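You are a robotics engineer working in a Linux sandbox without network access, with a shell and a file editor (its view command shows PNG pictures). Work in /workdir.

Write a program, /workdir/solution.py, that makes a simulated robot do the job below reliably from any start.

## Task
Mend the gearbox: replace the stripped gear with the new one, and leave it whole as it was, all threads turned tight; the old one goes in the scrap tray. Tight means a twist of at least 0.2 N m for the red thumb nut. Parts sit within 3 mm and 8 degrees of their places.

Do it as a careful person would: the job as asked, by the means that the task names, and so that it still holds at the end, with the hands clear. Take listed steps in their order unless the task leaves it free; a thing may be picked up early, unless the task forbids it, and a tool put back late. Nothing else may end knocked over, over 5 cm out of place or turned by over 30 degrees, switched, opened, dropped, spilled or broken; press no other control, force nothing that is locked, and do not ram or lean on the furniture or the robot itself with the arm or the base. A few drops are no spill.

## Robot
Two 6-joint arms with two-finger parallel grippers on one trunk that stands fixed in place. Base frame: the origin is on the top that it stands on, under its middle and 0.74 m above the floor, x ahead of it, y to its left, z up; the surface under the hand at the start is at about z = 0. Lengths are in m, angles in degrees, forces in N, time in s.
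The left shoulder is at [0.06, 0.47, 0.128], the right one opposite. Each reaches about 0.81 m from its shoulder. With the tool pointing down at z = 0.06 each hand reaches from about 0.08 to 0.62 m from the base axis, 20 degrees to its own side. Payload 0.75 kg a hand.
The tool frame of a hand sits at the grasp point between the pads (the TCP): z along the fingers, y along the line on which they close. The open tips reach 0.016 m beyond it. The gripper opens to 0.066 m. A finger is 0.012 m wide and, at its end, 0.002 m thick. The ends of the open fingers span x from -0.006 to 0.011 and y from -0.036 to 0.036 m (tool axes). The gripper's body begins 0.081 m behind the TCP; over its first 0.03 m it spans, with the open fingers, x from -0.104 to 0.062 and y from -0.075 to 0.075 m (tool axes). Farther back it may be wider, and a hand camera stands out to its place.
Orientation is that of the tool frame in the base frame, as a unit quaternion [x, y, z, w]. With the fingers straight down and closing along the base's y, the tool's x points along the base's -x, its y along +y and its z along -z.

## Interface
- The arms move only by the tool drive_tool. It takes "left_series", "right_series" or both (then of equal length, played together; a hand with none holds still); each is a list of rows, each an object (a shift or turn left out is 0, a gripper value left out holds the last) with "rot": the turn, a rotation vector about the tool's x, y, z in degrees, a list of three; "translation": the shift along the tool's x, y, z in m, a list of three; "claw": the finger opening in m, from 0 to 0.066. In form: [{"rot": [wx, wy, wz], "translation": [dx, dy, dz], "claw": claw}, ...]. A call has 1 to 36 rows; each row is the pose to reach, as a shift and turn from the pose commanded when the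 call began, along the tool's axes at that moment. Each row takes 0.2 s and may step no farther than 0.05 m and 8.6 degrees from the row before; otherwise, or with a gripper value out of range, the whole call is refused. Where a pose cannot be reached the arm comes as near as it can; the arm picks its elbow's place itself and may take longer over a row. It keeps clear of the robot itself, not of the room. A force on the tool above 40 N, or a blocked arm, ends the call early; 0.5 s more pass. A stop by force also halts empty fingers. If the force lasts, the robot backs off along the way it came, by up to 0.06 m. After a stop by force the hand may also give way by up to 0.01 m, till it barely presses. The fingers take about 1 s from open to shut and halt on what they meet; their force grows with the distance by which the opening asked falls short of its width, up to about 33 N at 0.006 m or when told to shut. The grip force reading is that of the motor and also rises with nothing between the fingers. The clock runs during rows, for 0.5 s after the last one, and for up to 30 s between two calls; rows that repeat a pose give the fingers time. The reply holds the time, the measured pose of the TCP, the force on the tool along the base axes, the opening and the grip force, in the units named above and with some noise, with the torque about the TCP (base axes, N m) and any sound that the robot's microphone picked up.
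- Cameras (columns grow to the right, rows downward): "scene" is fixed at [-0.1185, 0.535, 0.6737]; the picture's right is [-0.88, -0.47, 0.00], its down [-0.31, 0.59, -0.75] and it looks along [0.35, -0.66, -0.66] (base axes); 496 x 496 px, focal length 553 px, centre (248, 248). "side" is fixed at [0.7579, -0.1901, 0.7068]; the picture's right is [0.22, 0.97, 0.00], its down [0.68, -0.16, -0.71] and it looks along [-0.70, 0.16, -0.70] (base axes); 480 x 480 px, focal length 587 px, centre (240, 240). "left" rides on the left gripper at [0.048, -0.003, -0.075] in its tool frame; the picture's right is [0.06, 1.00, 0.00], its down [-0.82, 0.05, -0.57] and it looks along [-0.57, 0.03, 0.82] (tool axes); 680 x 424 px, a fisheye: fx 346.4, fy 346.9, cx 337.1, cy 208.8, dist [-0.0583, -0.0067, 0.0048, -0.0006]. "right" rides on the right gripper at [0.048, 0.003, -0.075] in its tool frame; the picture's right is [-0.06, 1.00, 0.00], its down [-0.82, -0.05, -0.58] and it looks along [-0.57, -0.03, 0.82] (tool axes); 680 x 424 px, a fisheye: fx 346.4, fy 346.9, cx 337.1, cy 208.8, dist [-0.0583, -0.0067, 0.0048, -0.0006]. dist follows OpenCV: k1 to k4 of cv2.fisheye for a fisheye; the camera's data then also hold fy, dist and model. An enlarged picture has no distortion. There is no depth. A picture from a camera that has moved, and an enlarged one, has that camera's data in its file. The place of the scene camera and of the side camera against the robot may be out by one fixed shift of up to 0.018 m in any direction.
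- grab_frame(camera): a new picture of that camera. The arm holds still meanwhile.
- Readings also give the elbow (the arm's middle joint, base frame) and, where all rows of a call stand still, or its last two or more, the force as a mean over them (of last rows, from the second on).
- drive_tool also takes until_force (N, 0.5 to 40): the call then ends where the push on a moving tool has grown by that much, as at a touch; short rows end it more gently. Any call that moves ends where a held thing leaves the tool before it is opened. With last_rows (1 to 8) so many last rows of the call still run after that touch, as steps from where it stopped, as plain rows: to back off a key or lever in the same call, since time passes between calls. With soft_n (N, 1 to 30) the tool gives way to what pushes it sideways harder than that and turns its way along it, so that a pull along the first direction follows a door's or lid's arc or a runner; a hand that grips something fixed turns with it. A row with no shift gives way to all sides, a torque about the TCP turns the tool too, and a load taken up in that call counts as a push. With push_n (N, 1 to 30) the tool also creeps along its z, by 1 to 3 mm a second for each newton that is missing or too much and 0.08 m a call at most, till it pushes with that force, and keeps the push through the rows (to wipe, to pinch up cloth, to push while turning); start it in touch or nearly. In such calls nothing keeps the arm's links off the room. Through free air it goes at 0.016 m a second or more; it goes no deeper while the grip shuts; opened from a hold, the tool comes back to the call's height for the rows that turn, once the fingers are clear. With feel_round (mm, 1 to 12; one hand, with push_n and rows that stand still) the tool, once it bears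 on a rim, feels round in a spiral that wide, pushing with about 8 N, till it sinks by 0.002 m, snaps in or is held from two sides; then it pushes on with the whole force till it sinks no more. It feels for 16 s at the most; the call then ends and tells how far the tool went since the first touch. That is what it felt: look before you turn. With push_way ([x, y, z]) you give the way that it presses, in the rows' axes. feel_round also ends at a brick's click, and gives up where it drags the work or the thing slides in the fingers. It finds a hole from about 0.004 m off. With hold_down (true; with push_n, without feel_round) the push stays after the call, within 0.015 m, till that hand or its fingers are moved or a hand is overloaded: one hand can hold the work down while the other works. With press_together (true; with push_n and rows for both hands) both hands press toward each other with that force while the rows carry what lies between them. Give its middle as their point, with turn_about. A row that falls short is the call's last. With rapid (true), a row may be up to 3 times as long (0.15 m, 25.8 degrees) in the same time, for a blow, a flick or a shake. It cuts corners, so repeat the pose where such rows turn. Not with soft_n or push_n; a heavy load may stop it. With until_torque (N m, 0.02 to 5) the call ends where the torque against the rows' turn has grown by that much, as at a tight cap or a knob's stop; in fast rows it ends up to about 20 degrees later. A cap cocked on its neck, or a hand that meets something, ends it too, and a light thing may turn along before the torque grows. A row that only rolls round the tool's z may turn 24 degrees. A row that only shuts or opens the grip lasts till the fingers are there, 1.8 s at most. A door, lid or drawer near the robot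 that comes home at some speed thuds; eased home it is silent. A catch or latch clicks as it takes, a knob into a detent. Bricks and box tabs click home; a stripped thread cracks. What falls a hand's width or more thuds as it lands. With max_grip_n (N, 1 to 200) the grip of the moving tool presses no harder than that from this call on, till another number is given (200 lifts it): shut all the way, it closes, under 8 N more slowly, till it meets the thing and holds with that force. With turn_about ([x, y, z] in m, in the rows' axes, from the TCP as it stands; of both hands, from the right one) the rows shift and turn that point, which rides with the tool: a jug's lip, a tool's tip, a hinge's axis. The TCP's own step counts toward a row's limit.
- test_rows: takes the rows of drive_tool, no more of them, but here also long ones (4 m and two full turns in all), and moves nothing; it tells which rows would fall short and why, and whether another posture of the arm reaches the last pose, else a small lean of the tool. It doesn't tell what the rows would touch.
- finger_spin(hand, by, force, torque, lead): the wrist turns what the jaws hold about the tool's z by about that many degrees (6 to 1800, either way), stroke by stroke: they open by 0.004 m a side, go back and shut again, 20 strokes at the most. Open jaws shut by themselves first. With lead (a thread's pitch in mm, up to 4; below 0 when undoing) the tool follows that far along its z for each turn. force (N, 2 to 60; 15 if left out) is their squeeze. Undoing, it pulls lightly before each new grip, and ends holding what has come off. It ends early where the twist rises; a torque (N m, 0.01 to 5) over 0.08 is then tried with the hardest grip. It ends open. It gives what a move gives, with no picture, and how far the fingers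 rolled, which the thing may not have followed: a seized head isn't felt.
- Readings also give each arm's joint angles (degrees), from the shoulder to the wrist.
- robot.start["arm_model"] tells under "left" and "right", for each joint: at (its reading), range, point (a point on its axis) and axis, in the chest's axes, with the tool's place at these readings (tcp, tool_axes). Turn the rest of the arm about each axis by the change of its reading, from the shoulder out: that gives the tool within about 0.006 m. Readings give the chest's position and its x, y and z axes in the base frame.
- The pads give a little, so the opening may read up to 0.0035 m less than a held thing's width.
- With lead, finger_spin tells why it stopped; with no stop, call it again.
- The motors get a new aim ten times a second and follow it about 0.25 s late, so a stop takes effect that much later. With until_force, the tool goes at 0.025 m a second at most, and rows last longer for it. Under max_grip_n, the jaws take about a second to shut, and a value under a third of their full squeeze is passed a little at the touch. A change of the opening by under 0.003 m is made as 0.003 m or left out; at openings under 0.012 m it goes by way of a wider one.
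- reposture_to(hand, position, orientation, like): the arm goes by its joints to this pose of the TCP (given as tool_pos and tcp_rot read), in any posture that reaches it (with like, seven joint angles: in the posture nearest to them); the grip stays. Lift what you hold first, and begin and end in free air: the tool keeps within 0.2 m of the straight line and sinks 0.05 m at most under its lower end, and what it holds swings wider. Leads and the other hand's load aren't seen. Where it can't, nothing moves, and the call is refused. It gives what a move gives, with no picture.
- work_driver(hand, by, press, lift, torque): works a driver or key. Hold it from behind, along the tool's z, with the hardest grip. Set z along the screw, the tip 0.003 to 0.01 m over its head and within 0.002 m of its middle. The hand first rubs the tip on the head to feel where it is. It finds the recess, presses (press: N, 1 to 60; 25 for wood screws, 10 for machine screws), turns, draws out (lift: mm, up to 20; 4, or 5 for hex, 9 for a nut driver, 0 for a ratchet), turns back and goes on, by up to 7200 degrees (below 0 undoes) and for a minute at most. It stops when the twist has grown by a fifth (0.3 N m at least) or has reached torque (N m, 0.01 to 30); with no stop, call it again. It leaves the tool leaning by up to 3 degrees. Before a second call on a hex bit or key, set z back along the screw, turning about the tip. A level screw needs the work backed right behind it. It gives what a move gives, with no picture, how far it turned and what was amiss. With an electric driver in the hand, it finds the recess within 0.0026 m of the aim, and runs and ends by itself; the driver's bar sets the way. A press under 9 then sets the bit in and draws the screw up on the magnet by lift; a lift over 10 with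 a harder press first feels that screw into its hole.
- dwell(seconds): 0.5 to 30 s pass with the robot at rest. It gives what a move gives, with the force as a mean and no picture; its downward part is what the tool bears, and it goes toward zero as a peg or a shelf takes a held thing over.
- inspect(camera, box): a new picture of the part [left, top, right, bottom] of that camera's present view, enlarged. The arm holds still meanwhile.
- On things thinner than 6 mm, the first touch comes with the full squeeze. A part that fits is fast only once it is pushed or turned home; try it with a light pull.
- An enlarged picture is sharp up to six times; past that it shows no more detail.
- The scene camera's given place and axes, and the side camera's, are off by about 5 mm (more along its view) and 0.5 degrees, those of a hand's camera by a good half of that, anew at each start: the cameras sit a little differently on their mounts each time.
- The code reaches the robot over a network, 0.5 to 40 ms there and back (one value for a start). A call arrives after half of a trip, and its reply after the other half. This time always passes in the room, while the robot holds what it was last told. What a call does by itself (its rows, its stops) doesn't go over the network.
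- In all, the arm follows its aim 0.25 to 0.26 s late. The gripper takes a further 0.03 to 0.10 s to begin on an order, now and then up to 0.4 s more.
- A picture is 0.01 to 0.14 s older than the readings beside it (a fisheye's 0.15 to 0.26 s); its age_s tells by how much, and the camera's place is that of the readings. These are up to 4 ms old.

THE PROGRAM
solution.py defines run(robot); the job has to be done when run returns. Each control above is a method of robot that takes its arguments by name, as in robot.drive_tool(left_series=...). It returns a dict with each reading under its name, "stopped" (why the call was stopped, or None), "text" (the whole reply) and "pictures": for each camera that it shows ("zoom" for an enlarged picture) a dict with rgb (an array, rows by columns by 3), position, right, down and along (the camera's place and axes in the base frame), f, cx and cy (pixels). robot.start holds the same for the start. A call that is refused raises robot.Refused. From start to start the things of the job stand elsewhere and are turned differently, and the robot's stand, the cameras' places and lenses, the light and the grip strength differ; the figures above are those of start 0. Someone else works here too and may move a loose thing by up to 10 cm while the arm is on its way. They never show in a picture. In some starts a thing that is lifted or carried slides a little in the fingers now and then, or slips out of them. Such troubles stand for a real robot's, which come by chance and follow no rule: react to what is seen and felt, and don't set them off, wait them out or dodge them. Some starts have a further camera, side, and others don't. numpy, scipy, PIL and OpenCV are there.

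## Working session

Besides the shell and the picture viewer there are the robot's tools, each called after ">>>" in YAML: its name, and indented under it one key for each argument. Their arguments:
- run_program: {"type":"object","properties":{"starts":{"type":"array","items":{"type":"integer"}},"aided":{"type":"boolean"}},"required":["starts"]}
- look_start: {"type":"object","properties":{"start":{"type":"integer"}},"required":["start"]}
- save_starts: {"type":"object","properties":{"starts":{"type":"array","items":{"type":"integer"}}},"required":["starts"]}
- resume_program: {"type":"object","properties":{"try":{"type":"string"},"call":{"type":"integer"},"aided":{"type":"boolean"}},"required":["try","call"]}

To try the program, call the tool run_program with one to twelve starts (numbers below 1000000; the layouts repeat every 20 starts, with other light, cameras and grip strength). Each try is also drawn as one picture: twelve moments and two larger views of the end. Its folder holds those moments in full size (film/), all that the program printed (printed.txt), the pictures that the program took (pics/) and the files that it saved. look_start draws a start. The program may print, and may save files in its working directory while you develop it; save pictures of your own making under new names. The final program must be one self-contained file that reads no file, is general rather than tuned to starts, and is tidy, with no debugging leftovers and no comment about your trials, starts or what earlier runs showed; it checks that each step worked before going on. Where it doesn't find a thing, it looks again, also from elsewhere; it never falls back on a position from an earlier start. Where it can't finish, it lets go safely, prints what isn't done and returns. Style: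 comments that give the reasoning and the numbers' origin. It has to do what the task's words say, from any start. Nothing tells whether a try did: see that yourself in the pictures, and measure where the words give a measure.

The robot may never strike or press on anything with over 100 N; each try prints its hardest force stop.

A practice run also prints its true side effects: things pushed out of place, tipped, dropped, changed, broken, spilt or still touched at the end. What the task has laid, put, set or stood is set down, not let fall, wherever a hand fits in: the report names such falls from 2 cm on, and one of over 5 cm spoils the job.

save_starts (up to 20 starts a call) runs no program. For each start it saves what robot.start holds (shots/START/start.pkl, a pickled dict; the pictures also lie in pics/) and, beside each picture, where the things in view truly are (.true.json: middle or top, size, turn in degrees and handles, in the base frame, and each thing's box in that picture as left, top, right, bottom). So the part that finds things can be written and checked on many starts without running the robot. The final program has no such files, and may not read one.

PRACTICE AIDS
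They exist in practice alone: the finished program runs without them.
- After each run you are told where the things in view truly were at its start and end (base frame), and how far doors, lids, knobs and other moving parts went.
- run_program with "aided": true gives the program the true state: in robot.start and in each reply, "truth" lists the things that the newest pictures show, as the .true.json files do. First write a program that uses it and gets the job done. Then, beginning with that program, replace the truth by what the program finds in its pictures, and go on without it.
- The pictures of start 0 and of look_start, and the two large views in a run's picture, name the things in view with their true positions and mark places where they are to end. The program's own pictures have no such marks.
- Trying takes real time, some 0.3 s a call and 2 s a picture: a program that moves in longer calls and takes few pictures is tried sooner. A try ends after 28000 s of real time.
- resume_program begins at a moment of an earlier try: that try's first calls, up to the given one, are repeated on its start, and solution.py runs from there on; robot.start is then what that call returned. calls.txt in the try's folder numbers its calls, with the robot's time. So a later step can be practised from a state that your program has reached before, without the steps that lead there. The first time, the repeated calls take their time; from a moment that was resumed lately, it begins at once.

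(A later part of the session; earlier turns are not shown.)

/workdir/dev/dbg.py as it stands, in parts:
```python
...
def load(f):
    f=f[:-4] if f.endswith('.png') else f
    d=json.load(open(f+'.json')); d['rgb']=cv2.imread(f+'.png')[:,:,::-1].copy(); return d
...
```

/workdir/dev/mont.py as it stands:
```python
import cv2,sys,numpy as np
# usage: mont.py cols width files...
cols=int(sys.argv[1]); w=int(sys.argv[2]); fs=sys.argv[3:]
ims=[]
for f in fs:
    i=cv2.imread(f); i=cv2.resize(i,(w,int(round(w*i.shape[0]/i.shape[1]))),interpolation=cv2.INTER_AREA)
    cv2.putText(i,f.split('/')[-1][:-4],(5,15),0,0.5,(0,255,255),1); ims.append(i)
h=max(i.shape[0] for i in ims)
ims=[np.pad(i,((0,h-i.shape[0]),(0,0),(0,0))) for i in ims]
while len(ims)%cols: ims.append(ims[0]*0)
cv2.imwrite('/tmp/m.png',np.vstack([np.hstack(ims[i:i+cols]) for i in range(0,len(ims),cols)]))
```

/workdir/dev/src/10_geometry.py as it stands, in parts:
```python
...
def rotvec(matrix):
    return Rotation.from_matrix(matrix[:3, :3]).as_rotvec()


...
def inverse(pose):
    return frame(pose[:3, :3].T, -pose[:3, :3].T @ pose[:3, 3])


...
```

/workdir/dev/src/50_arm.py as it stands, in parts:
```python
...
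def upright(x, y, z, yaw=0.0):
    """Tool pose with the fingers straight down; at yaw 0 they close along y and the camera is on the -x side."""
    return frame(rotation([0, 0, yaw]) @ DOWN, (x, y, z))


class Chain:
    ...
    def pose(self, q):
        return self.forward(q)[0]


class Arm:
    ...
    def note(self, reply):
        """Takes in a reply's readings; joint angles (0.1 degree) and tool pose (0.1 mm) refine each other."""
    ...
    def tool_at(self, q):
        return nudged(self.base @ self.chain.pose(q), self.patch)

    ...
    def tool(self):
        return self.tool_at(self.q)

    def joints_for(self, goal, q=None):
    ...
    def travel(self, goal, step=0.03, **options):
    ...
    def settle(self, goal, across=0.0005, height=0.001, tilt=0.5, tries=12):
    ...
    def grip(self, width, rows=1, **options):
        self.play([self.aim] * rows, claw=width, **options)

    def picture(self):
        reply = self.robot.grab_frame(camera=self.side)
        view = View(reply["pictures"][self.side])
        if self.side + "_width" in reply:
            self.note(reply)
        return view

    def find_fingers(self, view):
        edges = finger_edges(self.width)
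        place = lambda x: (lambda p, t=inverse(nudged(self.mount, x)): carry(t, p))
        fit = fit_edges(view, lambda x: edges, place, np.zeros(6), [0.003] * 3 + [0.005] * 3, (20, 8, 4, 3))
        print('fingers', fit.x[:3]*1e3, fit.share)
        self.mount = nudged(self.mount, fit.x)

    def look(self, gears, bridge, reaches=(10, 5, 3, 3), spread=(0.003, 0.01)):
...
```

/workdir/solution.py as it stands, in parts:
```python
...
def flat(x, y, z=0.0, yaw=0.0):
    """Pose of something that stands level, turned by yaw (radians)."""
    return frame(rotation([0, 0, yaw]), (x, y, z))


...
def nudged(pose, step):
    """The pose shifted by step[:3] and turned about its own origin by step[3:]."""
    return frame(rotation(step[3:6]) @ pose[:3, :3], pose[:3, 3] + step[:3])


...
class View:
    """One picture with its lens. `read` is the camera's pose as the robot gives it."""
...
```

View /workdir/start0/pics/000_scene.png

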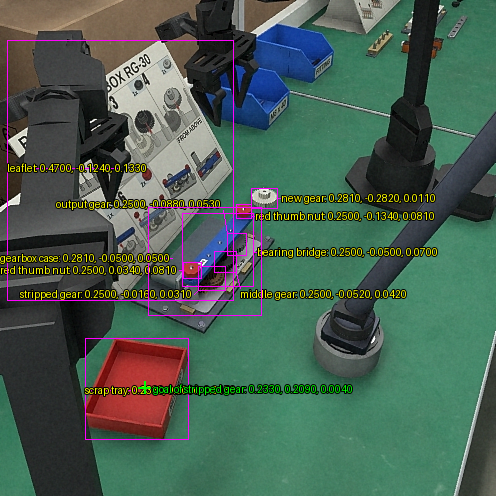

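View /workdir/runs/011_start0/film.png

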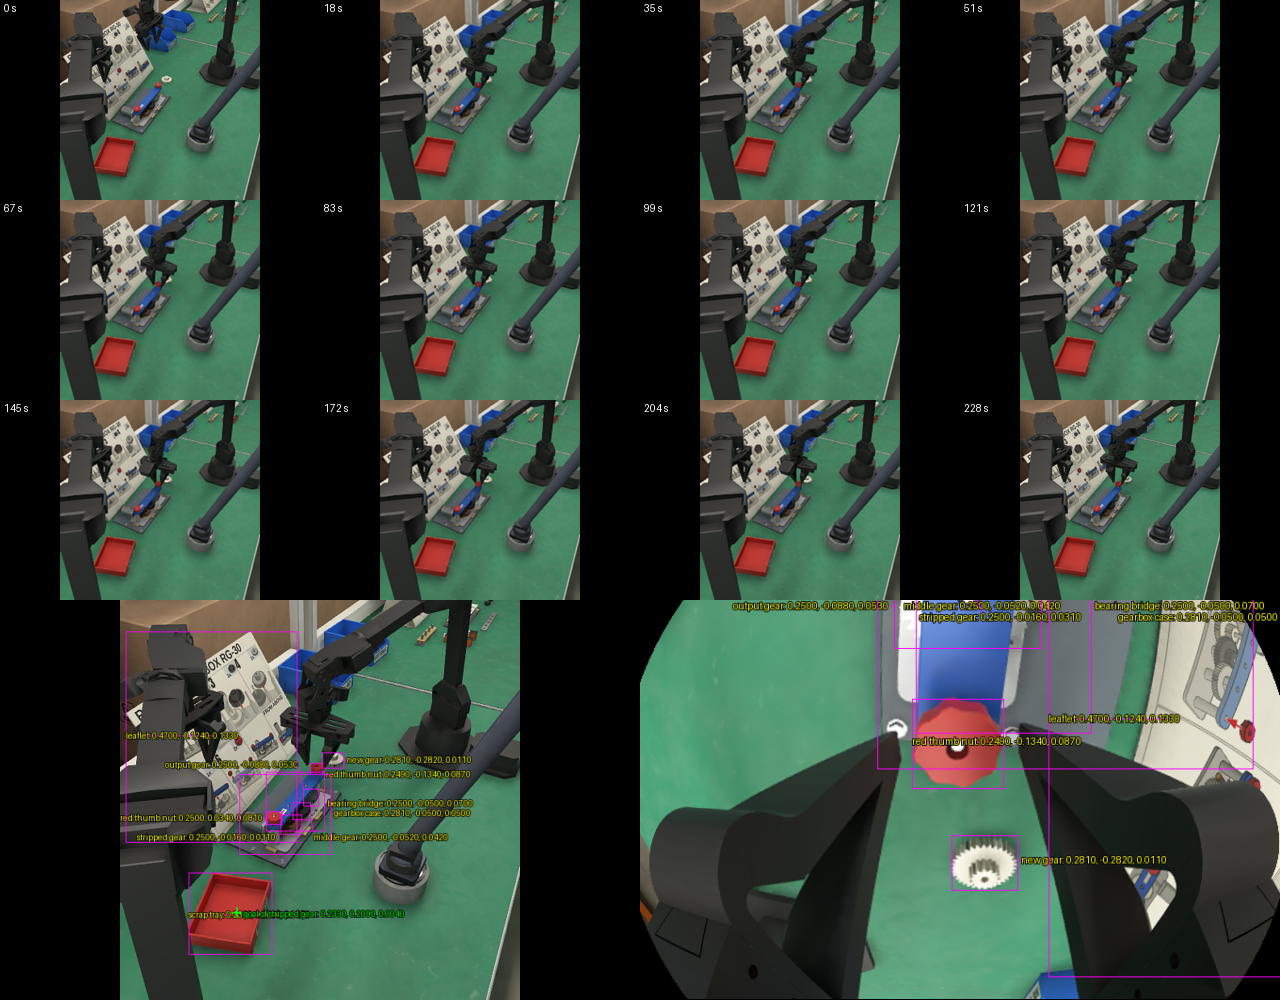

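```bash
cd /workdir; cat > dev/hx.py <<'EOF'


# ---- dev helpers (never in the final program)
import pickle, base64, time, zlib
np.set_printoptions(precision=3,suppress=True,linewidth=200)
class Counted:
    def __init__(s,robot,n=0): s.__dict__.update(r=robot,n=n,start=robot.start,Refused=robot.Refused,truth=robot.start.get('truth',[]),clock=0)
    def __getattr__(s,name):
        f=getattr(s.r,name)
        def g(**k):
            out=f(**k); s.n+=1
            if out.get('truth') and out.get('pictures'): s.truth=out['truth']
            s.clock=out.get('clock',s.clock)
            return out
        return g
class _P(pickle.Pickler):
    def persistent_id(s,o):
        if isinstance(o,Counted): return 'robot'
        if isinstance(o,type) and o.__name__ in globals() and globals()[o.__name__] is o and o.__module__==Counted.__module__: return 'c:'+o.__name__
        if isinstance(o,dict) and 'pictures' in o and 'text' in o: return 'reply'
def checkpoint(robot,name,state):
    with open('ck_%s.pkl'%name,'wb') as f: _P(f).dump((robot.n,state))
    print('CK',name,'call',robot.n,'t',robot.clock)
def restore(robot,blob):
    import io
    c=Counted(robot)
    class U(pickle.Unpickler):
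        def persistent_load(s,p): return c if p=='robot' else robot.start if p=='reply' else globals()[p[2:]]
    n,state=U(io.BytesIO(zlib.decompress(base64.b64decode(blob)))).load()
    return c,state
def tr(robot,*names):
    return [(t['name'][:6],t['centre'],t['yaw'],t['tilt']) for t in robot.truth if any(n in t['name'] for n in names) and 'centre' in t]
EOF
cat > dev/build.sh <<'EOF'
#!/bin/bash
# build.sh [experiment.py [checkpoint.pkl]]: sources + experiment -> solution.py
cd /workdir; cat dev/src/*.py > solution.py
if [ -n "$1" ]; then cat dev/hx.py >> solution.py
 if [ -n "$2" ]; then python3 -c "import base64,zlib,sys;print('BLOB=%r'%base64.b64encode(zlib.compress(open('$2','rb').read())).decode())" >> solution.py; else echo "BLOB=None" >> solution.py; fi
 cat $1 >> solution.py; fi
python3 -m py_compile solution.py && rm -rf __pycache__
EOF
sed -i "s/^        print('settle'.*/        if n>8: print('settle', n, (gap(goal, self.tool)[:3]*1e3).round(1))/" dev/src/50_arm.py
sed -i "s/^        print('look'.*/        print(' look', (fit.x[:3]*1e3).round(1), np.degrees(fit.x[3:]).round(1), fit.met, round(fit.share,2), 'tool',(self.tool[:3,3]*1e3).round(1))/" dev/src/50_arm.py
cat > dev/e2.py <<'EOF'
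R=np.radians
def go(a,x,y,z,yaw,tol=.002,**k):
    a.travel(upright(x,y,z,R(yaw)),**k); a.settle(upright(x,y,z,R(yaw)),tol,max(tol,.001))
def strokes(a,n,sign=-1):
    for i in range(n):
        roll=lambda d,**k: dict(rot=[0,0,d],**k)
        a.note(a.robot.drive_tool(right_series=[roll(0,claw=0)]+[roll(sign*22.5*k) for k in range(1,9)]+[roll(sign*180)]))
        a.note(a.robot.drive_tool(right_series=[roll(0,claw=.037)]+[roll(-sign*22.5*k,translation=[0,0,sign*.0005]) for k in range(1,9)]))
        a.aim=a.joints_for(nudged(a.tool_at(a.aim),np.r_[0,0,-sign*.0005,0,0,0]),a.aim)
def lift(a,dz,step=.003,n=6):
    for k in range(n):
        a.travel(nudged(a.tool,np.r_[0,0,dz/n,0,0,0]),step=step); print('  up',(a.tool[:3,3]*1e3).round(1),a.force,a.width)
def setdown(a,x,y,z,yaw,opening):
    go(a,x,y,z+.012,yaw)
    a.travel(upright(x,y,z-.008,R(yaw)),step=.002,until_force=5); print('  down',(a.tool[:3,3]*1e3).round(1),z,a.force,a.reply['text'][:400] if opening==.04 else '')
    a.grip(opening); a.travel(upright(x,y,.14,R(yaw)))
def run(robot):
    robot=Counted(robot)
    a=Arm(robot,'right'); a.base=flat(-.25,.05); a.patch=np.r_[.006,-.005,0,np.radians([-2,-.7,-1.6])]
    a.find_fingers(View(robot.start['pictures']['right']))
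    for y,park in ((-.084,(-.12,-.15)),(.084,(-.07,-.16))):
        go(a,0,y,.13,0); a.look(3,True)
        go(a,0,y,.115,-90,.001)
        go(a,0,y,.0925,-90,.0005,step=.008,claw=.04)
        strokes(a,13); a.picture(); print(tr(robot,'nut'))
        checkpoint(robot,'loose%d'%(y>0),a)
        a.grip(0); lift(a,.018); a.picture(); print(tr(robot,'nut'))
        go(a,0,y,.135,0); a.picture(); print(tr(robot,'nut'))
        go(a,*park,.135,0)
        setdown(a,*park,.0185,0,.04); a.picture(); print(tr(robot,'nut'))
    go(a,0,0,.14,0); a.look(3,True)
    checkpoint(robot,'nutsoff',a)
    go(a,0,0,.11,90); a.look(3,True)
    go(a,0,0,.079,90,.0005,step=.008,claw=.045); a.look(3,True)
    a.grip(0); print(a.width,a.force); lift(a,.024); a.picture(); print(tr(robot,'bridge'))
    go(a,0,0,.13,90); a.picture(); print(tr(robot,'bridge'))
    go(a,-.1,0,.13,90)
    go(a,-.1,0,.04,90); a.picture()
    checkpoint(robot,'bridgeheld',a)
EOF
dev/build.sh dev/e2.py
```

```text
(no output)
```

>>> run_program:
  starts: [0]
  aided: true

```text
start 0: the program crashed; ended at 251 s after 170 calls; force stops 0; side effects: rg bridge is still touched; picture: runs/012_start0/film.png
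truly, at the start (base frame, m): new gear middle [0.281, -0.282, 0.011], turned -120.0 degrees; middle gear middle [0.25, -0.052, 0.042], turned -90.0 degrees; output gear middle [0.25, -0.088, 0.053], turned -90.0 degrees; bearing bridge middle [0.25, -0.05, 0.07], turned -90.0 degrees; red thumb nut middle [0.25, 0.034, 0.081], turned -90.0 degrees; red thumb nut middle [0.25, -0.134, 0.081], turned -90.0 degrees; stripped gear middle [0.25, -0.016, 0.031], turned -90.0 degrees; scrap tray top [0.233, 0.209, 0.004], turned -72.0 degrees; leaflet middle [0.47, -0.124, 0.133], turned -86.0 degrees; scrap tray middle [0.233, 0.209, 0.015], turned -72.0 degrees; gearbox case middle [0.281, -0.05, 0.05], turned -90.0 degrees
truly, at the end (base frame, m): new gear middle [0.281, -0.282, 0.011], turned -120.0 degrees; middle gear middle [0.25, -0.053, 0.042], turned -90.0 degrees; output gear middle [0.25, -0.088, 0.053], turned -90.0 degrees; bearing bridge middle [0.163, -0.049, 0.115], turned -90.0 degrees; red thumb nut middle [0.179, -0.208, 0.008], turned 170.0 degrees; red thumb nut middle [0.13, -0.202, 0.008], turned 169.0 degrees; stripped gear middle [0.25, -0.016, 0.031], turned -90.0 degrees; scrap tray top [0.233, 0.209, 0.004], turned -72.0 degrees; gearbox case middle [0.281, -0.05, 0.05], turned -90.0 degrees; scrap tray middle [0.233, 0.209, 0.015], turned -72.0 degrees; leaflet middle [0.47, -0.124, 0.133], turned -86.0 degrees
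nged by as much as was asked; the commanded pose now lies on the row's line, as far along as the tool got
  down [ -70.7 -158.9   21.6] 0.0185 [-0.1 -1.8  2.2] clock: 212.1
left_tool_pos: [0.3287, 0.1302, 0.2459]
left_tcp_rot: [0.0, 1.0, 0.004, -0.001]
left_force: [-4.6, 5.3, -4.6]
left_torque: [-0.15, -0.18, -0.01]
left_width: 0.066
left_gripper_force: 0.0
left_joint angles: [51.7, 15.6, 0.0, 65.9, -0.1, 98.9, 51.6]
left_elbow: [0.1448, 0.3619, 0.4009]
right_tool_pos: [0.1742, -0.2049, 0.0234]
right_tcp_rot: [-0.014, 1.0, 0.024, -0.006]
right_force: [-0
[('red th', [0.179, -0.208, 0.008], 170.0, 0), ('red th', [0.13, -0.202, 0.008], 169.0, 0)]
 look [ 0.8 -0.2  1. ] [0.1 0.1 0.4] 380 0.89 tool [ -0.5   0.5 140. ]
CK nutsoff call 129 t 217.8
 look [-0.8  1.2 -6. ] [-0.   0.8  0. ] 336 0.95 tool [ -0.8  -0.5 105.2]
settle 11 [0.  0.7 0.6]
 look [-0.2 -0.7  6.6] [ 0.  -0.2  0.1] 277 0.92 tool [-0.3 -1.4 85. ]
0.0292 [-1.3 -5.2  0.2]
  up [ 0.  -1.  89.3] [ 1.5  4.8 -3.2] 0.0292
  up [ 0.1 -1.2 92.3] [-0.5 -0.1 -6.8] 0.0292
  up [ 0.  -1.3 93.8] [ 1.1 -1.4 -5.9] 0.0292
  up [-0.1 -1.  95.2] [-0.5 -2.  -6.6] 0.0292
  up [-0.1 -1.4 95.8] [ 0.2  1.7 -5.8] 0.0292
  up [-0.1 -1.3 98.1] [-0.6 -1.  -6.1] 0.0292
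[('bearin', [0.25, -0.051, 0.082], -90.0, 1)]
[('bearin', [0.249, -0.051, 0.113], -90.0, 0)]
settle 11 [-12.3  -0.5  -0.7]
Traceback (most recent call last):
  File "solution.py", line 581, in run
    go(a,-.1,0,.04,90); a.picture()
    ~~^^^^^^^^^^^^^^^^
  File "solution.py", line 546, in go
    a.travel(upright(x,y,z,R(yaw)),**k); a.settle(upright(x,y,z,R(yaw)),tol,max(tol,.001))
    ~~~~~~~~^^^^^^^^^^^^^^^^^^^^^^^^^^^
  File "solution.py", line 457, in travel
    self.play(aims[k:k + 36], **options)
    ~~~~~~~~~^^^^^^^^^^^^^^^^^^^^^^^^^^^
  File "solution.py", line 440, in play
    self.note(self.robot.drive_tool(**{self.side + "_series": rows}, **options))
              ~~~~~~~~~~~~~~~~~~~~~^^^^^^^^^^^^^^^^^^^^^^^^^^^^^^^^^^^^^^^^^^^^
  File "solution.py", line 521, in g
    out=f(**k); s.n+=1
Refused: row 1 steps farther than a row can; nothing moved
```

```bash
cd /workdir; cat runs/012_start0/printed.txt | grep -v '^left_\|^right_' | head -60 | cut -c1-300; ls runs/012_start0 runs/012_start0/pics
```

```text
fingers [-1.249 -0.787  1.231] 0.9838709677419355
 look [-1.4  1.2  1. ] [0.3 0.  0.6] 431 0.91 tool [ -1.5 -83.2 130.7]
[('red th', [0.25, 0.034, 0.081], -90.0, 0), ('red th', [0.25, -0.134, 0.087], 79.0, 0)]
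CK loose0 call 38 t 83.7
  up [  0.8 -85.8  95.4] [-0.4  1.1 -3.2] 0.0258
  up [  0.6 -85.5  97.7] [-0.2  0.1 -6.1] 0.0258
  up [  0.8 -85.5  98.9] [-0.8 -1.6 -6. ] 0.0258
  up [  0.7 -85.4 100. ] [-0.8 -2.4 -7.1] 0.0258
  up [  0.8 -85.1 101. ] [-2.7 -1.8 -7.1] 0.0258
  up [  0.9 -85.2 101.7] [-1.7 -2.1 -6.7] 0.0258
[('red th', [0.25, 0.034, 0.081], -90.0, 0), ('red th', [0.25, -0.134, 0.096], 79.0, 0)]
[('red th', [0.25, 0.034, 0.081], -90.0, 0), ('red th', [0.248, -0.135, 0.131], 169.0, 2)]
STOP stopped in row 5 (right hand): the force on the tool changed by as much as was asked; the commanded pose now lies on the row's line, as far along as the tool got
  down [-118.9 -151.8   22.7] 0.0185 [-0.6 -2.4 -3. ] clock: 100.9
[('red th', [0.25, 0.034, 0.081], -90.0, 0), ('red th', [0.13, -0.202, 0.008], 169.0, 0)]
 look [ 0.6 -0.1 -2.8] [-0.6 -0.1 -0.7] 392 0.91 tool [  0.4  83.5 126.7]
settle 10 [-0.   0.5  0.1]
[('red th', [0.25, 0.034, 0.087], 79.0, 0), ('red th', [0.13, -0.202, 0.008], 169.0, 0)]
CK loose1 call 107 t 194.7
  up [  0.4  84.2 102.2] [-2.1 -5.6 -4.4] 0.0258
  up [  0.4  84.2 102.7] [-1.  -4.5 -4.9] 0.0258
  up [  0.5  84.  103.2] [ 0.6 -0.8 -3.1] 0.0258
  up [  0.1  84.2 104. ] [-2.4 -6.3 -5.2] 0.0258
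  up [  0.3  84.4 105. ] [-0.9 -2.6 -3.5] 0.0258
  up [  0.2  84.2 105.4] [-0.6 -2.  -4.2] 0.0258
[('red th', [0.249, 0.033, 0.092], 79.0, 0), ('red th', [0.13, -0.202, 0.008], 169.0, 0)]
[('red th', [0.251, 0.035, 0.122], 169.0, 1), ('red th', [0.13, -0.202, 0.008], 169.0, 0)]
STOP stopped in row 7 (right hand): the force on the tool changed by as much as was asked; the commanded pose now lies on the row's line, as far along as the tool got
  down [ -70.7 -158.9   21.6] 0.0185 [-0.1 -1.8  2.2] clock: 212.1
[('red th', [0.179, -0.208, 0.008], 170.0, 0), ('red th', [0.13, -0.202, 0.008], 169.0, 0)]
 look [ 0.8 -0.2  1. ] [0.1 0.1 0.4] 380 0.89 tool [ -0.5   0.5 140. ]
CK nutsoff call 129 t 217.8
 look [-0.8  1.2 -6. ] [-0.   0.8  0. ] 336 0.95 tool [ -0.8  -0.5 105.2]
settle 11 [0.  0.7 0.6]
 look [-0.2 -0.7  6.6] [ 0.  -0.2  0.1] 277 0.92 tool [-0.3 -1.4 85. ]
0.0292 [-1.3 -5.2  0.2]
  up [ 0.  -1.  89.3] [ 1.5  4.8 -3.2] 0.0292
  up [ 0.1 -1.2 92.3] [-0.5 -0.1 -6.8] 0.0292
  up [ 0.  -1.3 93.8] [ 1.1 -1.4 -5.9] 0.0292
  up [-0.1 -1.  95.2] [-0.5 -2.  -6.6] 0.0292
  up [-0.1 -1.4 95.8] [ 0.2  1.7 -5.8] 0.0292
  up [-0.1 -1.3 98.1] [-0.6 -1.  -6.1] 0.0292
[('bearin', [0.25, -0.051, 0.082], -90.0, 1)]
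[('bearin', [0.249, -0.051, 0.113], -90.0, 0)]
settle 11 [-12.3  -0.5  -0.7]
Traceback (most recent call last):
  File "solution.py", line 581, in run
    go(a,-.1,0,.04,90); a.picture()
    ~~^^^^^^^^^^^^^^^^
  File "solution.py", line 546, in go
    a.travel(upright(x,y,z,R(yaw)),**k); a.settle(upright(x,y,z,R(yaw)),tol,max(tol,.001))
    ~~~~~~~~^^^^^^^^^^^^^^^^^^^^^^^^^^^
  File "solution.py", line 457, in travel
    self.play(aims[k:k + 36], **options)
    ~~~~~~~~~^^^^^^^^^^^^^^^^^^^^^^^^^^^
  File "solution.py", line 440, in play
runs/012_start0:
calls.txt
ck_loose0.pkl
ck_loose1.pkl
ck_nutsoff.pkl
film
film.png
pics
printed.txt
solution.py

runs/012_start0/pics:
000_left.json
000_left.png
000_right.json
000_right.png
000_scene.json
000_scene.png
000_side.json
000_side.png
004_right.json
004_right.png
053_right.json
053_right.png
062_right.json
062_right.png
066_right.json
066_right.png
075_right.json
075_right.png
084_right.json
084_right.png
136_right.json
136_right.png
144_right.json
144_right.png
148_right.json
148_right.png
155_right.json
155_right.png
160_right.json
160_right.png
163_right.json
163_right.png
178_right.json
178_right.png
186_right.json
186_right.png
189_right.json
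189_right.png
```

View /workdir/runs/012_start0/film.png

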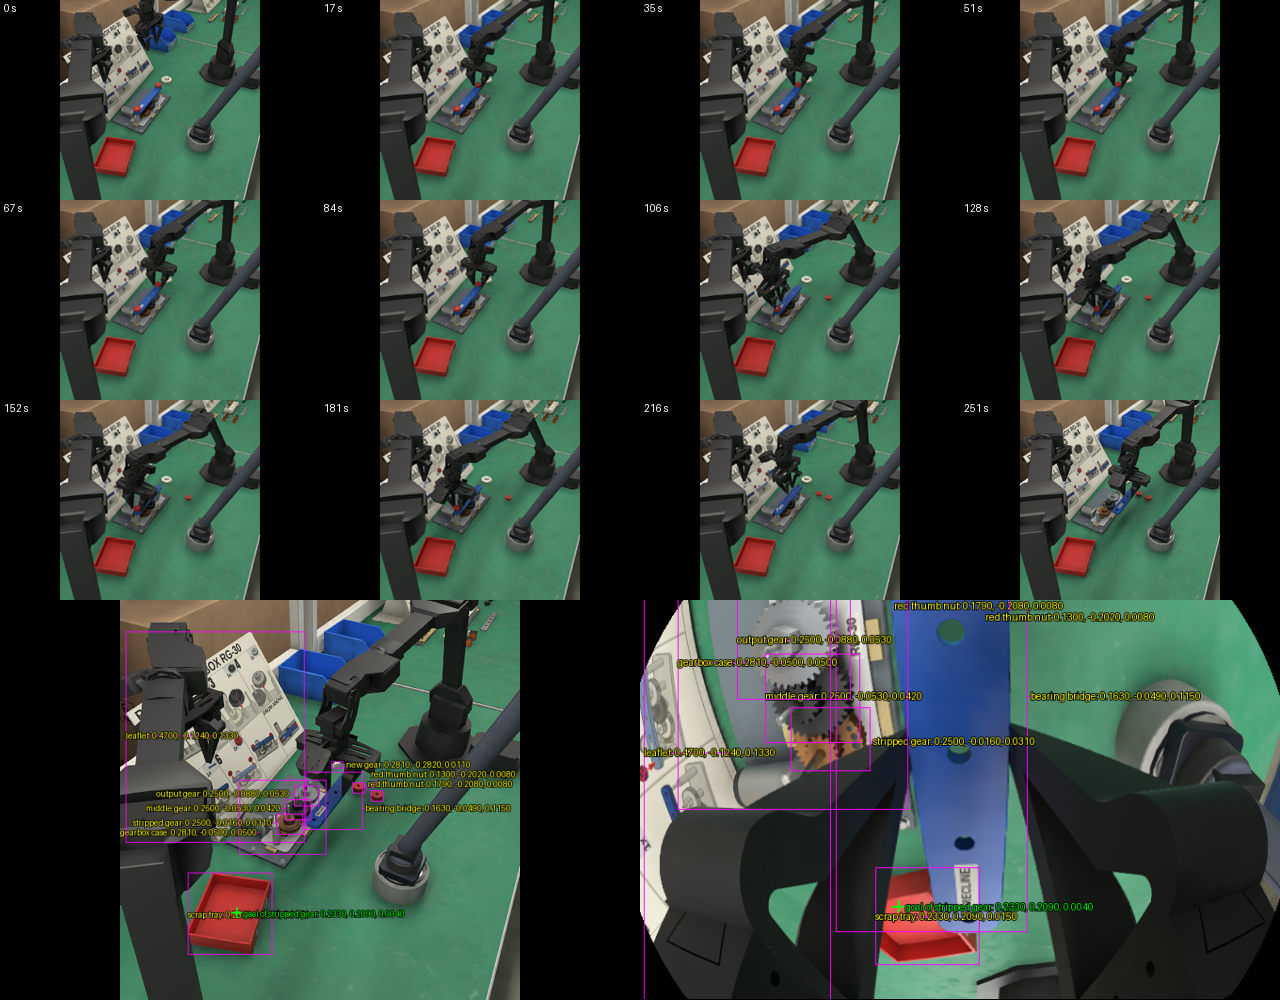

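```bash
cd /workdir; tail -8 runs/012_start0/calls.txt; cat > dev/e3.py <<'EOF'
def run(robot):
    for side in ('right','left'):
        a=Arm(robot,side)
        def test(*poses):
            o=inverse(a.chain.pose(a.aim)); rows=[]
            for p in poses:
                s=o@p; rows.append({"translation": s[:3, 3].tolist(), "rot": np.degrees(rotvec(s)).tolist()})
            return robot.test_rows(**{side+'_series':rows})
        sg=1 if side=='right' else -1
        for yaw in (0,90,-90):
            r=test(upright(.25,-.05*sg,.13,np.radians(yaw*sg)),*[upright(x,-.05*sg,.13,np.radians(yaw*sg)) for x in (.2,.17,.15,.13,.11,.09,.07)])
            print(side,yaw,{k:v for k,v in r.items() if k!='text'}); print(r['text'])
EOF
dev/build.sh dev/e3.py
```

```text
162 245.5 s drive_tool
163 246.3 s drive_tool
164 247.1 s drive_tool
165 247.8 s drive_tool
166 248.6 s drive_tool
167 249.3 s drive_tool
168 250.1 s drive_tool
169 250.8 s drive_tool
```

>>> run_program:
  starts: [0]
  aided: true

```text
start 0: the program ran to its end; ended at 0 s after 6 calls; force stops 0; side effects: none; picture: runs/013_start0/film.png
truly, at the start (base frame, m): new gear middle [0.281, -0.282, 0.011], turned -120.0 degrees; middle gear middle [0.25, -0.052, 0.042], turned -90.0 degrees; output gear middle [0.25, -0.088, 0.053], turned -90.0 degrees; bearing bridge middle [0.25, -0.05, 0.07], turned -90.0 degrees; red thumb nut middle [0.25, 0.034, 0.081], turned -90.0 degrees; red thumb nut middle [0.25, -0.134, 0.081], turned -90.0 degrees; stripped gear middle [0.25, -0.016, 0.031], turned -90.0 degrees; scrap tray top [0.233, 0.209, 0.004], turned -72.0 degrees; leaflet middle [0.47, -0.124, 0.133], turned -86.0 degrees; scrap tray middle [0.233, 0.209, 0.015],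 turned -72.0 degrees; gearbox case middle [0.281, -0.05, 0.05], turned -90.0 degrees
truly, at the end (base frame, m): new gear middle [0.281, -0.282, 0.011], turned -120.0 degrees; middle gear middle [0.25, -0.052, 0.042], turned -90.0 degrees; output gear middle [0.25, -0.088, 0.053], turned -90.0 degrees; bearing bridge middle [0.25, -0.05, 0.07], turned -90.0 degrees; red thumb nut middle [0.25, 0.034, 0.081], turned -90.0 degrees; red thumb nut middle [0.25, -0.134, 0.081], turned -90.0 degrees; stripped gear middle [0.25, -0.016, 0.031], turned -90.0 degrees; scrap tray top [0.233, 0.209, 0.004], turned -72.0 degrees; leaflet middle [0.47, -0.124, 0.133], turned -86.0 degrees; scrap tray middle [0.233, 0.209, 0.015], turned -72.0 degrees; gearbox case middle [0.281, -0.05, 0.05], turned -90.0 degrees
, 0.03]}, {'name': 'gearbox case', 'centre': [0.281, -0.05, 0.05], 'size': [0.196, 0.126, 0.084], 'yaw': -90.0, 'tilt': 0, 'foot_top_z': [0.008, 0.092]}], 'pictures': {}}
left hand would fall short: row 4, 5, 6, 7, 8 (row 4: the arm would meet the robot's body; short by 0.011 m and 0.0 degrees; no clear posture reaches the last pose from here; it does with the tool turned by [0.0, 30.0, 0.0] degrees about the base axes)
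left -90 {'stopped': None, 'left hand would fall short': "row 4, 5, 6, 7, 8 (row 4: the arm would meet the robot's body; short by 0.011 m and 0.0 degrees; no clear posture reaches the last pose from here; it does with the tool turned by [0.0, 30.0, 0.0] degrees about the base axes)", 'truth': [{'name': 'new gear', 'centre': [0.281, -0.282, 0.011], 'size': [0.05, 0.05, 0.022], 'yaw': -120.0, 'tilt': 0, 'foot_top_z': [0.0, 0.022]}, {'name': 'middle gear', 'centre': [0.25, -0.052, 0.042], 'size': [0.05, 0.05, 0.022], 'yaw': -90.0, 'tilt': 0, 'foot_top_z': [0.031, 0.053]}, {'name': 'output gear', 'centre': [0.25, -0.088, 0.053], 'size': [0.05, 0.05, 0.022], 'yaw': -90.0, 'tilt': 0, 'foot_top_z': [0.042, 0.064]}, {'name': 'bearing bridge', 'centre': [0.25, -0.05, 0.07], 'size': [0.196, 0.03, 0.009], 'yaw': -90.0, 'tilt': 0, 'foot_top_z': [0.065, 0.074]}, {'name': 'red thumb nut', 'centre': [0.25, 0.034, 0.081], 'size': [0.028, 0.028, 0.015], 'yaw': -90.0, 'tilt': 0, 'foot_top_z': [0.074, 0.089]}, {'name': 'red thumb nut', 'centre': [0.25, -0.134, 0.081], 'size': [0.028, 0.028, 0.015], 'yaw': -90.0, 'tilt': 0, 'foot_top_z': [0.074, 0.089]}, {'name': 'stripped gear', 'centre': [0.25, -0.016, 0.031], 'size': [0.05, 0.05, 0.022], 'yaw': -90.0, 'tilt': 0, 'foot_top_z': [0.02, 0.042]}, {'name': 'scrap tray', 'top': [0.233, 0.209, 0.004], 'size': [0.118, 0.098], 'yaw': -72.0}, {'name': 'leaflet', 'centre': [0.47, -0.124, 0.133], 'size': [0.42, 0.193, 0.265], 'yaw': -86.0, 'tilt': 0, 'foot_top_z': [0.0, 0.265]}, {'name': 'scrap tray', 'centre': [0.233, 0.209, 0.015], 'size': [0.13, 0.11, 0.03], 'yaw': -72.0, 'tilt': 0, 'foot_top_z': [0.0, 0.03]}, {'name': 'gearbox case', 'centre': [0.281, -0.05, 0.05], 'size': [0.196, 0.126, 0.084], 'yaw': -90.0, 'tilt': 0, 'foot_top_z': [0.008, 0.092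]}], 'pictures': {}}
left hand would fall short: row 4, 5, 6, 7, 8 (row 4: the arm would meet the robot's body; short by 0.011 m and 0.0 degrees; no clear posture reaches the last pose from here; it does with the tool turned by [0.0, 30.0, 0.0] degrees about the base axes)
```

```bash
cd /workdir; grep '^right hand\|^left hand' runs/013_start0/printed.txt | cut -c1-330; python3 - <<'EOF'
import json,glob
for s in range(20):
    T={}
    for f in glob.glob(f'shots/{s}/pics/*.true.json'):
        for t in json.load(open(f))['things']:
            if 'centre' in t: T[t['name']]=t
    g=lambda n:(T[n]['centre'][:2],T[n]['yaw']) if n in T else None
    print(s,g('bearing bridge'),g('new gear'),g('scrap tray'),g('leaflet'))
EOF
python3 dev/mont.py 4 400 shots/{0,1,3,8,9,12,16,19}/pics/000_scene.png
```

```text
right hand would fall short: row 4, 5, 6, 7, 8 (row 4: the arm would meet the robot's body; short by 0.011 m and 0.0 degrees; no clear posture reaches the last pose from here; it does with the tool turned by [0.0, 30.0, 0.0] degrees about the base axes)
right hand would fall short: row 4, 5, 6, 7, 8 (row 4: the arm would meet the robot's body; short by 0.011 m and 0.0 degrees; no clear posture reaches the last pose from here; it does with the tool turned by [0.0, 30.0, 0.0] degrees about the base axes)
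right hand would fall short: row 4, 5, 6, 7, 8 (row 4: the arm would meet the robot's body; short by 0.011 m and 0.0 degrees; no clear posture reaches the last pose from here; it does with the tool turned by [0.0, 30.0, 0.0] degrees about the base axes)
left hand would fall short: row 4, 5, 6, 7, 8 (row 4: the arm would meet the robot's body; short by 0.01 m and 0.0 degrees; no clear posture reaches the last pose from here; it does with the tool turned by [0.0, 30.0, 0.0] degrees about the base axes)
left hand would fall short: row 4, 5, 6, 7, 8 (row 4: the arm would meet the robot's body; short by 0.011 m and 0.0 degrees; no clear posture reaches the last pose from here; it does with the tool turned by [0.0, 30.0, 0.0] degrees about the base axes)
left hand would fall short: row 4, 5, 6, 7, 8 (row 4: the arm would meet the robot's body; short by 0.011 m and 0.0 degrees; no clear posture reaches the last pose from here; it does with the tool turned by [0.0, 30.0, 0.0] degrees about the base axes)
0 ([0.25, -0.05], -90.0) ([0.281, -0.282], -120.0) ([0.233, 0.209], -72.0) ([0.47, -0.124], -86.0)
1 ([0.15, 0.05], -90.0) ([0.083, -0.117], 14.0) ([0.093, 0.277], -73.0) None
2 ([0.2, -0.05], -90.0) ([0.307, -0.239], 139.0) ([0.209, 0.219], -57.0) ([0.464, -0.039], -90.0)
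3 ([0.25, 0.05], -90.0) ([0.249, -0.145], -93.0) ([0.27, 0.26], -105.0) ([0.487, 0.028], -93.0)
4 ([0.3, 0.0], -90.0) ([0.295, -0.184], -100.0) ([0.324, 0.216], -68.0) ([0.561, 0.115], -91.0)
5 ([0.25, -0.05], -90.0) ([0.292, -0.244], 29.0) ([0.261, 0.246], -73.0) ([0.494, -0.003], -88.0)
6 ([0.2, 0.0], -90.0) ([0.249, -0.255], -145.0) ([0.21, 0.286], -79.0) ([0.453, -0.069], -86.0)
7 ([0.15, -0.05], -90.0) ([0.088, -0.306], 105.0) ([0.131, 0.163], -76.0) ([0.375, -0.102], -85.0)
8 ([0.15, -0.05], -90.0) ([0.032, -0.095], -27.0) ([0.159, 0.248], -125.0) ([0.377, -0.105], -90.0)
9 ([0.2, -0.1], -90.0) ([0.186, -0.323], 93.0) ([0.175, 0.174], -93.0) ([0.451, -0.12], -94.0)
10 ([0.35, -0.05], -90.0) ([0.391, -0.213], 148.0) ([0.306, 0.227], -72.0) ([0.605, -0.066], -90.0)
11 ([0.15, -0.05], -90.0) ([0.183, -0.276], -41.0) ([0.094, 0.231], -59.0) ([0.386, 0.005], -93.0)
12 ([0.1, -0.1], -90.0) ([0.12, -0.255], 164.0) None ([0.36, -0.117], -91.0)
13 ([0.35, -0.05], -90.0) ([0.326, -0.234], -116.0) ([0.276, 0.212], -87.0) ([0.583, 0.023], -89.0)
14 ([0.15, -0.05], -90.0) ([0.215, -0.277], 58.0) ([0.161, 0.251], -84.0) ([0.403, -0.063], -88.0)
15 ([0.3, 0.05], -90.0) ([0.326, -0.243], 85.0) ([0.218, 0.332], -59.0) ([0.531, 0.028], -91.0)
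16 ([0.25, 0.0], -90.0) ([0.135, -0.064], 120.0) ([0.258, 0.302], -73.0) ([0.515, -0.076], -90.0)
17 ([0.2, 0.0], -90.0) ([0.311, -0.231], -19.0) ([0.231, 0.303], -93.0) ([0.46, 0.076], -91.0)
18 ([0.25, 0.0], -90.0) ([0.211, -0.153], 7.0) ([0.276, 0.252], -63.0) ([0.509, 0.016], -92.0)
19 ([0.2, -0.1], -90.0) ([0.229, -0.307], -119.0) ([0.246, 0.138], -97.0) ([0.447, -0.171], -93.0)
```

View /tmp/m.png

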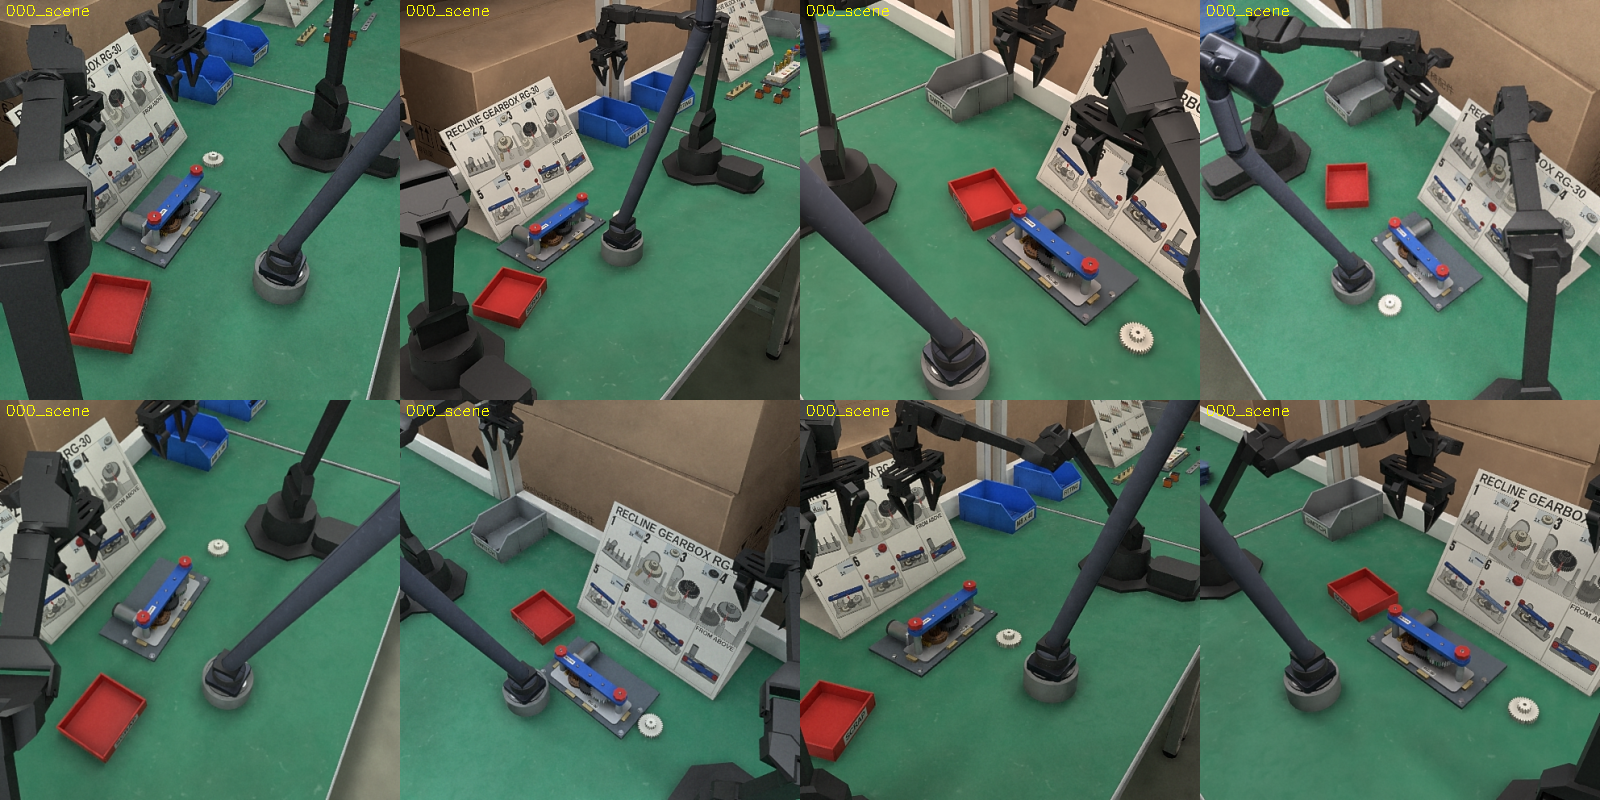

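```bash
cd /workdir; cat > dev/e3.py <<'EOF'
import re
def run(robot):
    for side in ('right',):
        a=Arm(robot,side)
        def test(*poses):
            o=inverse(a.chain.pose(a.aim)); rows=[]
            for p in poses:
                s=o@p; rows.append({"translation": s[:3, 3].tolist(), "rot": np.degrees(rotvec(s)).tolist()})
            return robot.test_rows(**{side+'_series':rows})
        sg=1 if side=='right' else -1
        xs=np.arange(.25,-.02,-.008)
        for yaw in (0,90):
          for z in (.02,.06,.09,.13,.2):
            out=[]
            for y in (-.2,-.15,-.1,-.05,0,.05,.1):
                r=test(*[upright(x,y*sg,z,np.radians(yaw*sg)) for x in xs])
                m=re.search(r'\(row (\d+): ([^;]*); short by ([\d.]+)',r['text'])
                out.append('%4d%s'%(1e3*(xs[int(m[1])-1]+float(m[3])),'b' if 'body' in m[2] else 'r' if 'reach' in m[2] else '?') if m else '   - ')
                if m and 'body' not in m[2] and 'reach' not in m[2]: last=m[2]; 
            print(side,yaw,z,' '.join(out))
EOF
dev/build.sh dev/e3.py
```

```text
(no output)
```

>>> run_program:
  starts: [0,12]

```text
start 0: the program ran to its end; ended at 3 s after 70 calls; force stops 0; side effects: none; picture: runs/014_start0/film.png
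truly, at the start (base frame, m): new gear middle [0.281, -0.282, 0.011], turned -120.0 degrees; middle gear middle [0.25, -0.052, 0.042], turned -90.0 degrees; output gear middle [0.25, -0.088, 0.053], turned -90.0 degrees; bearing bridge middle [0.25, -0.05, 0.07], turned -90.0 degrees; red thumb nut middle [0.25, 0.034, 0.081], turned -90.0 degrees; red thumb nut middle [0.25, -0.134, 0.081], turned -90.0 degrees; stripped gear middle [0.25, -0.016, 0.031], turned -90.0 degrees; scrap tray top [0.233, 0.209, 0.004], turned -72.0 degrees; leaflet middle [0.47, -0.124, 0.133], turned -86.0 degrees; scrap tray middle [0.233, 0.209, 0.015], turned -72.0 degrees; gearbox case middle [0.281, -0.05, 0.05], turned -90.0 degrees
truly, at the end (base frame, m): new gear middle [0.281, -0.282, 0.011], turned -120.0 degrees; middle gear middle [0.25, -0.052, 0.042], turned -90.0 degrees; output gear middle [0.25, -0.088, 0.053], turned -90.0 degrees; bearing bridge middle [0.25, -0.05, 0.07], turned -90.0 degrees; red thumb nut middle [0.25, 0.034, 0.081], turned -90.0 degrees; red thumb nut middle [0.25, -0.134, 0.081], turned -90.0 degrees; stripped gear middle [0.25, -0.016, 0.031], turned -90.0 degrees; scrap tray top [0.233, 0.209, 0.004], turned -72.0 degrees; leaflet middle [0.47, -0.124, 0.133], turned -86.0 degrees; scrap tray middle [0.233, 0.209, 0.015], turned -72.0 degrees; gearbox case middle [0.281, -0.05, 0.05], turned -90.0 degrees
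right 0 0.02  123b  135b  145b  157b  169b  181b  192b
right 0 0.06  124b  134b  146b  157b  169b  182b  268?
right 0 0.09  124b  134b  145b  157b  169b  182b  281?
right 0 0.13  124b  134b  145b  158b  169b  182b  299?
right 0 0.2  123b  135b  146b  160b  172b  271?  332?
right 90 0.02  122b  135b  146b  158b  170b  181b  255?
right 90 0.06  123b  135b  146b  158b  170b  181b  268?
right 90 0.09  123b  135b  147b  158b  171b  183b  279?
right 90 0.13  123b  136b  147b  159b  171b  183b  295?
right 90 0.2  124b  136b  147b  159b  172b  268?  328?

start 12: the program ran to its end; ended at 0 s after 70 calls; force stops 0; side effects: none; picture: runs/014_start12/film.png
truly, at the start (base frame, m): new gear middle [0.12, -0.255, 0.011], turned 164.0 degrees; middle gear middle [0.1, -0.102, 0.042], turned -90.0 degrees; output gear middle [0.1, -0.138, 0.053], turned -90.0 degrees; bearing bridge middle [0.1, -0.1, 0.07], turned -90.0 degrees; red thumb nut middle [0.1, -0.016, 0.081], turned -90.0 degrees; red thumb nut middle [0.1, -0.184, 0.081], turned -90.0 degrees; stripped gear middle [0.1, -0.066, 0.031], turned -90.0 degrees; scrap tray top [0.182, 0.135, 0.004], turned -96.0 degrees; parts bin middle [0.35, 0.45, 0.043], turned -92.0 degrees; limit switch middle [0.422, 0.405, 0.013], turned -89.0 degrees; limit switch middle [0.334, 0.409, 0.013], turned -94.0 degrees; limit switch middle [0.278, 0.495, 0.013], turned -90.0 degrees; limit switch middle [0.275, 0.41, 0.013], turned -93.0 degrees; leaflet middle [0.36, -0.117, 0.133], turned -91.0 degrees; hex bolt middle [0.337, -0.616, 0.009], turned -90.0 degrees; hex bolt middle [0.36, -0.616, 0.009], turned -86.0 degrees
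truly, at the end (base frame, m): new gear middle [0.12, -0.255, 0.011], turned 164.0 degrees; middle gear middle [0.1, -0.102, 0.042], turned -90.0 degrees; output gear middle [0.1, -0.138, 0.053], turned -90.0 degrees; bearing bridge middle [0.1, -0.1, 0.07], turned -90.0 degrees; red thumb nut middle [0.1, -0.016, 0.081], turned -90.0 degrees; red thumb nut middle [0.1, -0.184, 0.081], turned -90.0 degrees; stripped gear middle [0.1, -0.066, 0.031], turned -90.0 degrees; scrap tray top [0.182, 0.135, 0.004], turned -96.0 degrees; parts bin middle [0.35, 0.45, 0.043], turned -92.0 degrees; limit switch middle [0.422, 0.405, 0.013], turned -89.0 degrees; limit switch middle [0.334, 0.409, 0.013], turned -94.0 degrees; limit switch middle [0.278, 0.495, 0.013], turned -90.0 degrees; limit switch middle [0.275, 0.41, 0.013], turned -93.0 degrees; leaflet middle [0.36, -0.117, 0.133], turned -91.0 degrees; hex bolt middle [0.337, -0.616, 0.009], turned -90.0 degrees; hex bolt middle [0.36, -0.616, 0.009], turned -86.0 degrees
right 0 0.02  122b  134b  146b  157b  170b  180b  255?
right 0 0.06  122b  135b  147b  159b  170b  181b  264?
right 0 0.09  123b  135b  147b  159b  169b  181b  274?
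right 0 0.13  124b  136b  147b  158b  169b  181b  291?
right 0 0.2  124b  137b  148b  159b  170b  265?  325?
right 90 0.02  122b  134b  146b  157b  170b  181b  255?
right 90 0.06  122b  135b  146b  158b  170b  181b  266?
right 90 0.09  123b  135b  146b  158b  171b  181b  276?
right 90 0.13  123b  136b  147b  159b  171b  183b  292?
right 90 0.2  124b  136b  148b  159b  172b  268?  326?
```

```bash
cd /workdir; cat > dev/e3.py <<'EOF'
import re
def run(robot):
    print(robot.start['arm_model']['right']['range'])
    for side in ('right','left'):
        a=Arm(robot,side)
        def test(*poses):
            o=inverse(a.chain.pose(a.aim)); rows=[]
            for p in poses:
                s=o@p; rows.append({"translation": s[:3, 3].tolist(), "rot": np.degrees(rotvec(s)).tolist()})
            return robot.test_rows(**{side+'_series':rows})
        for x,y,z in ((.1,-.184,.09),(.1,-.1,.09),(.1,-.016,.09),(.15,-.05,.09),(.032,-.095,.03),(.075,-.027,.06),(0,-.2,.06),(-.05,-.2,.06)):
            print(side,x,y,z,test(upright(x,y,z,0))['text'][:330])
EOF
dev/build.sh dev/e3.py
```

```text
(no output)
```

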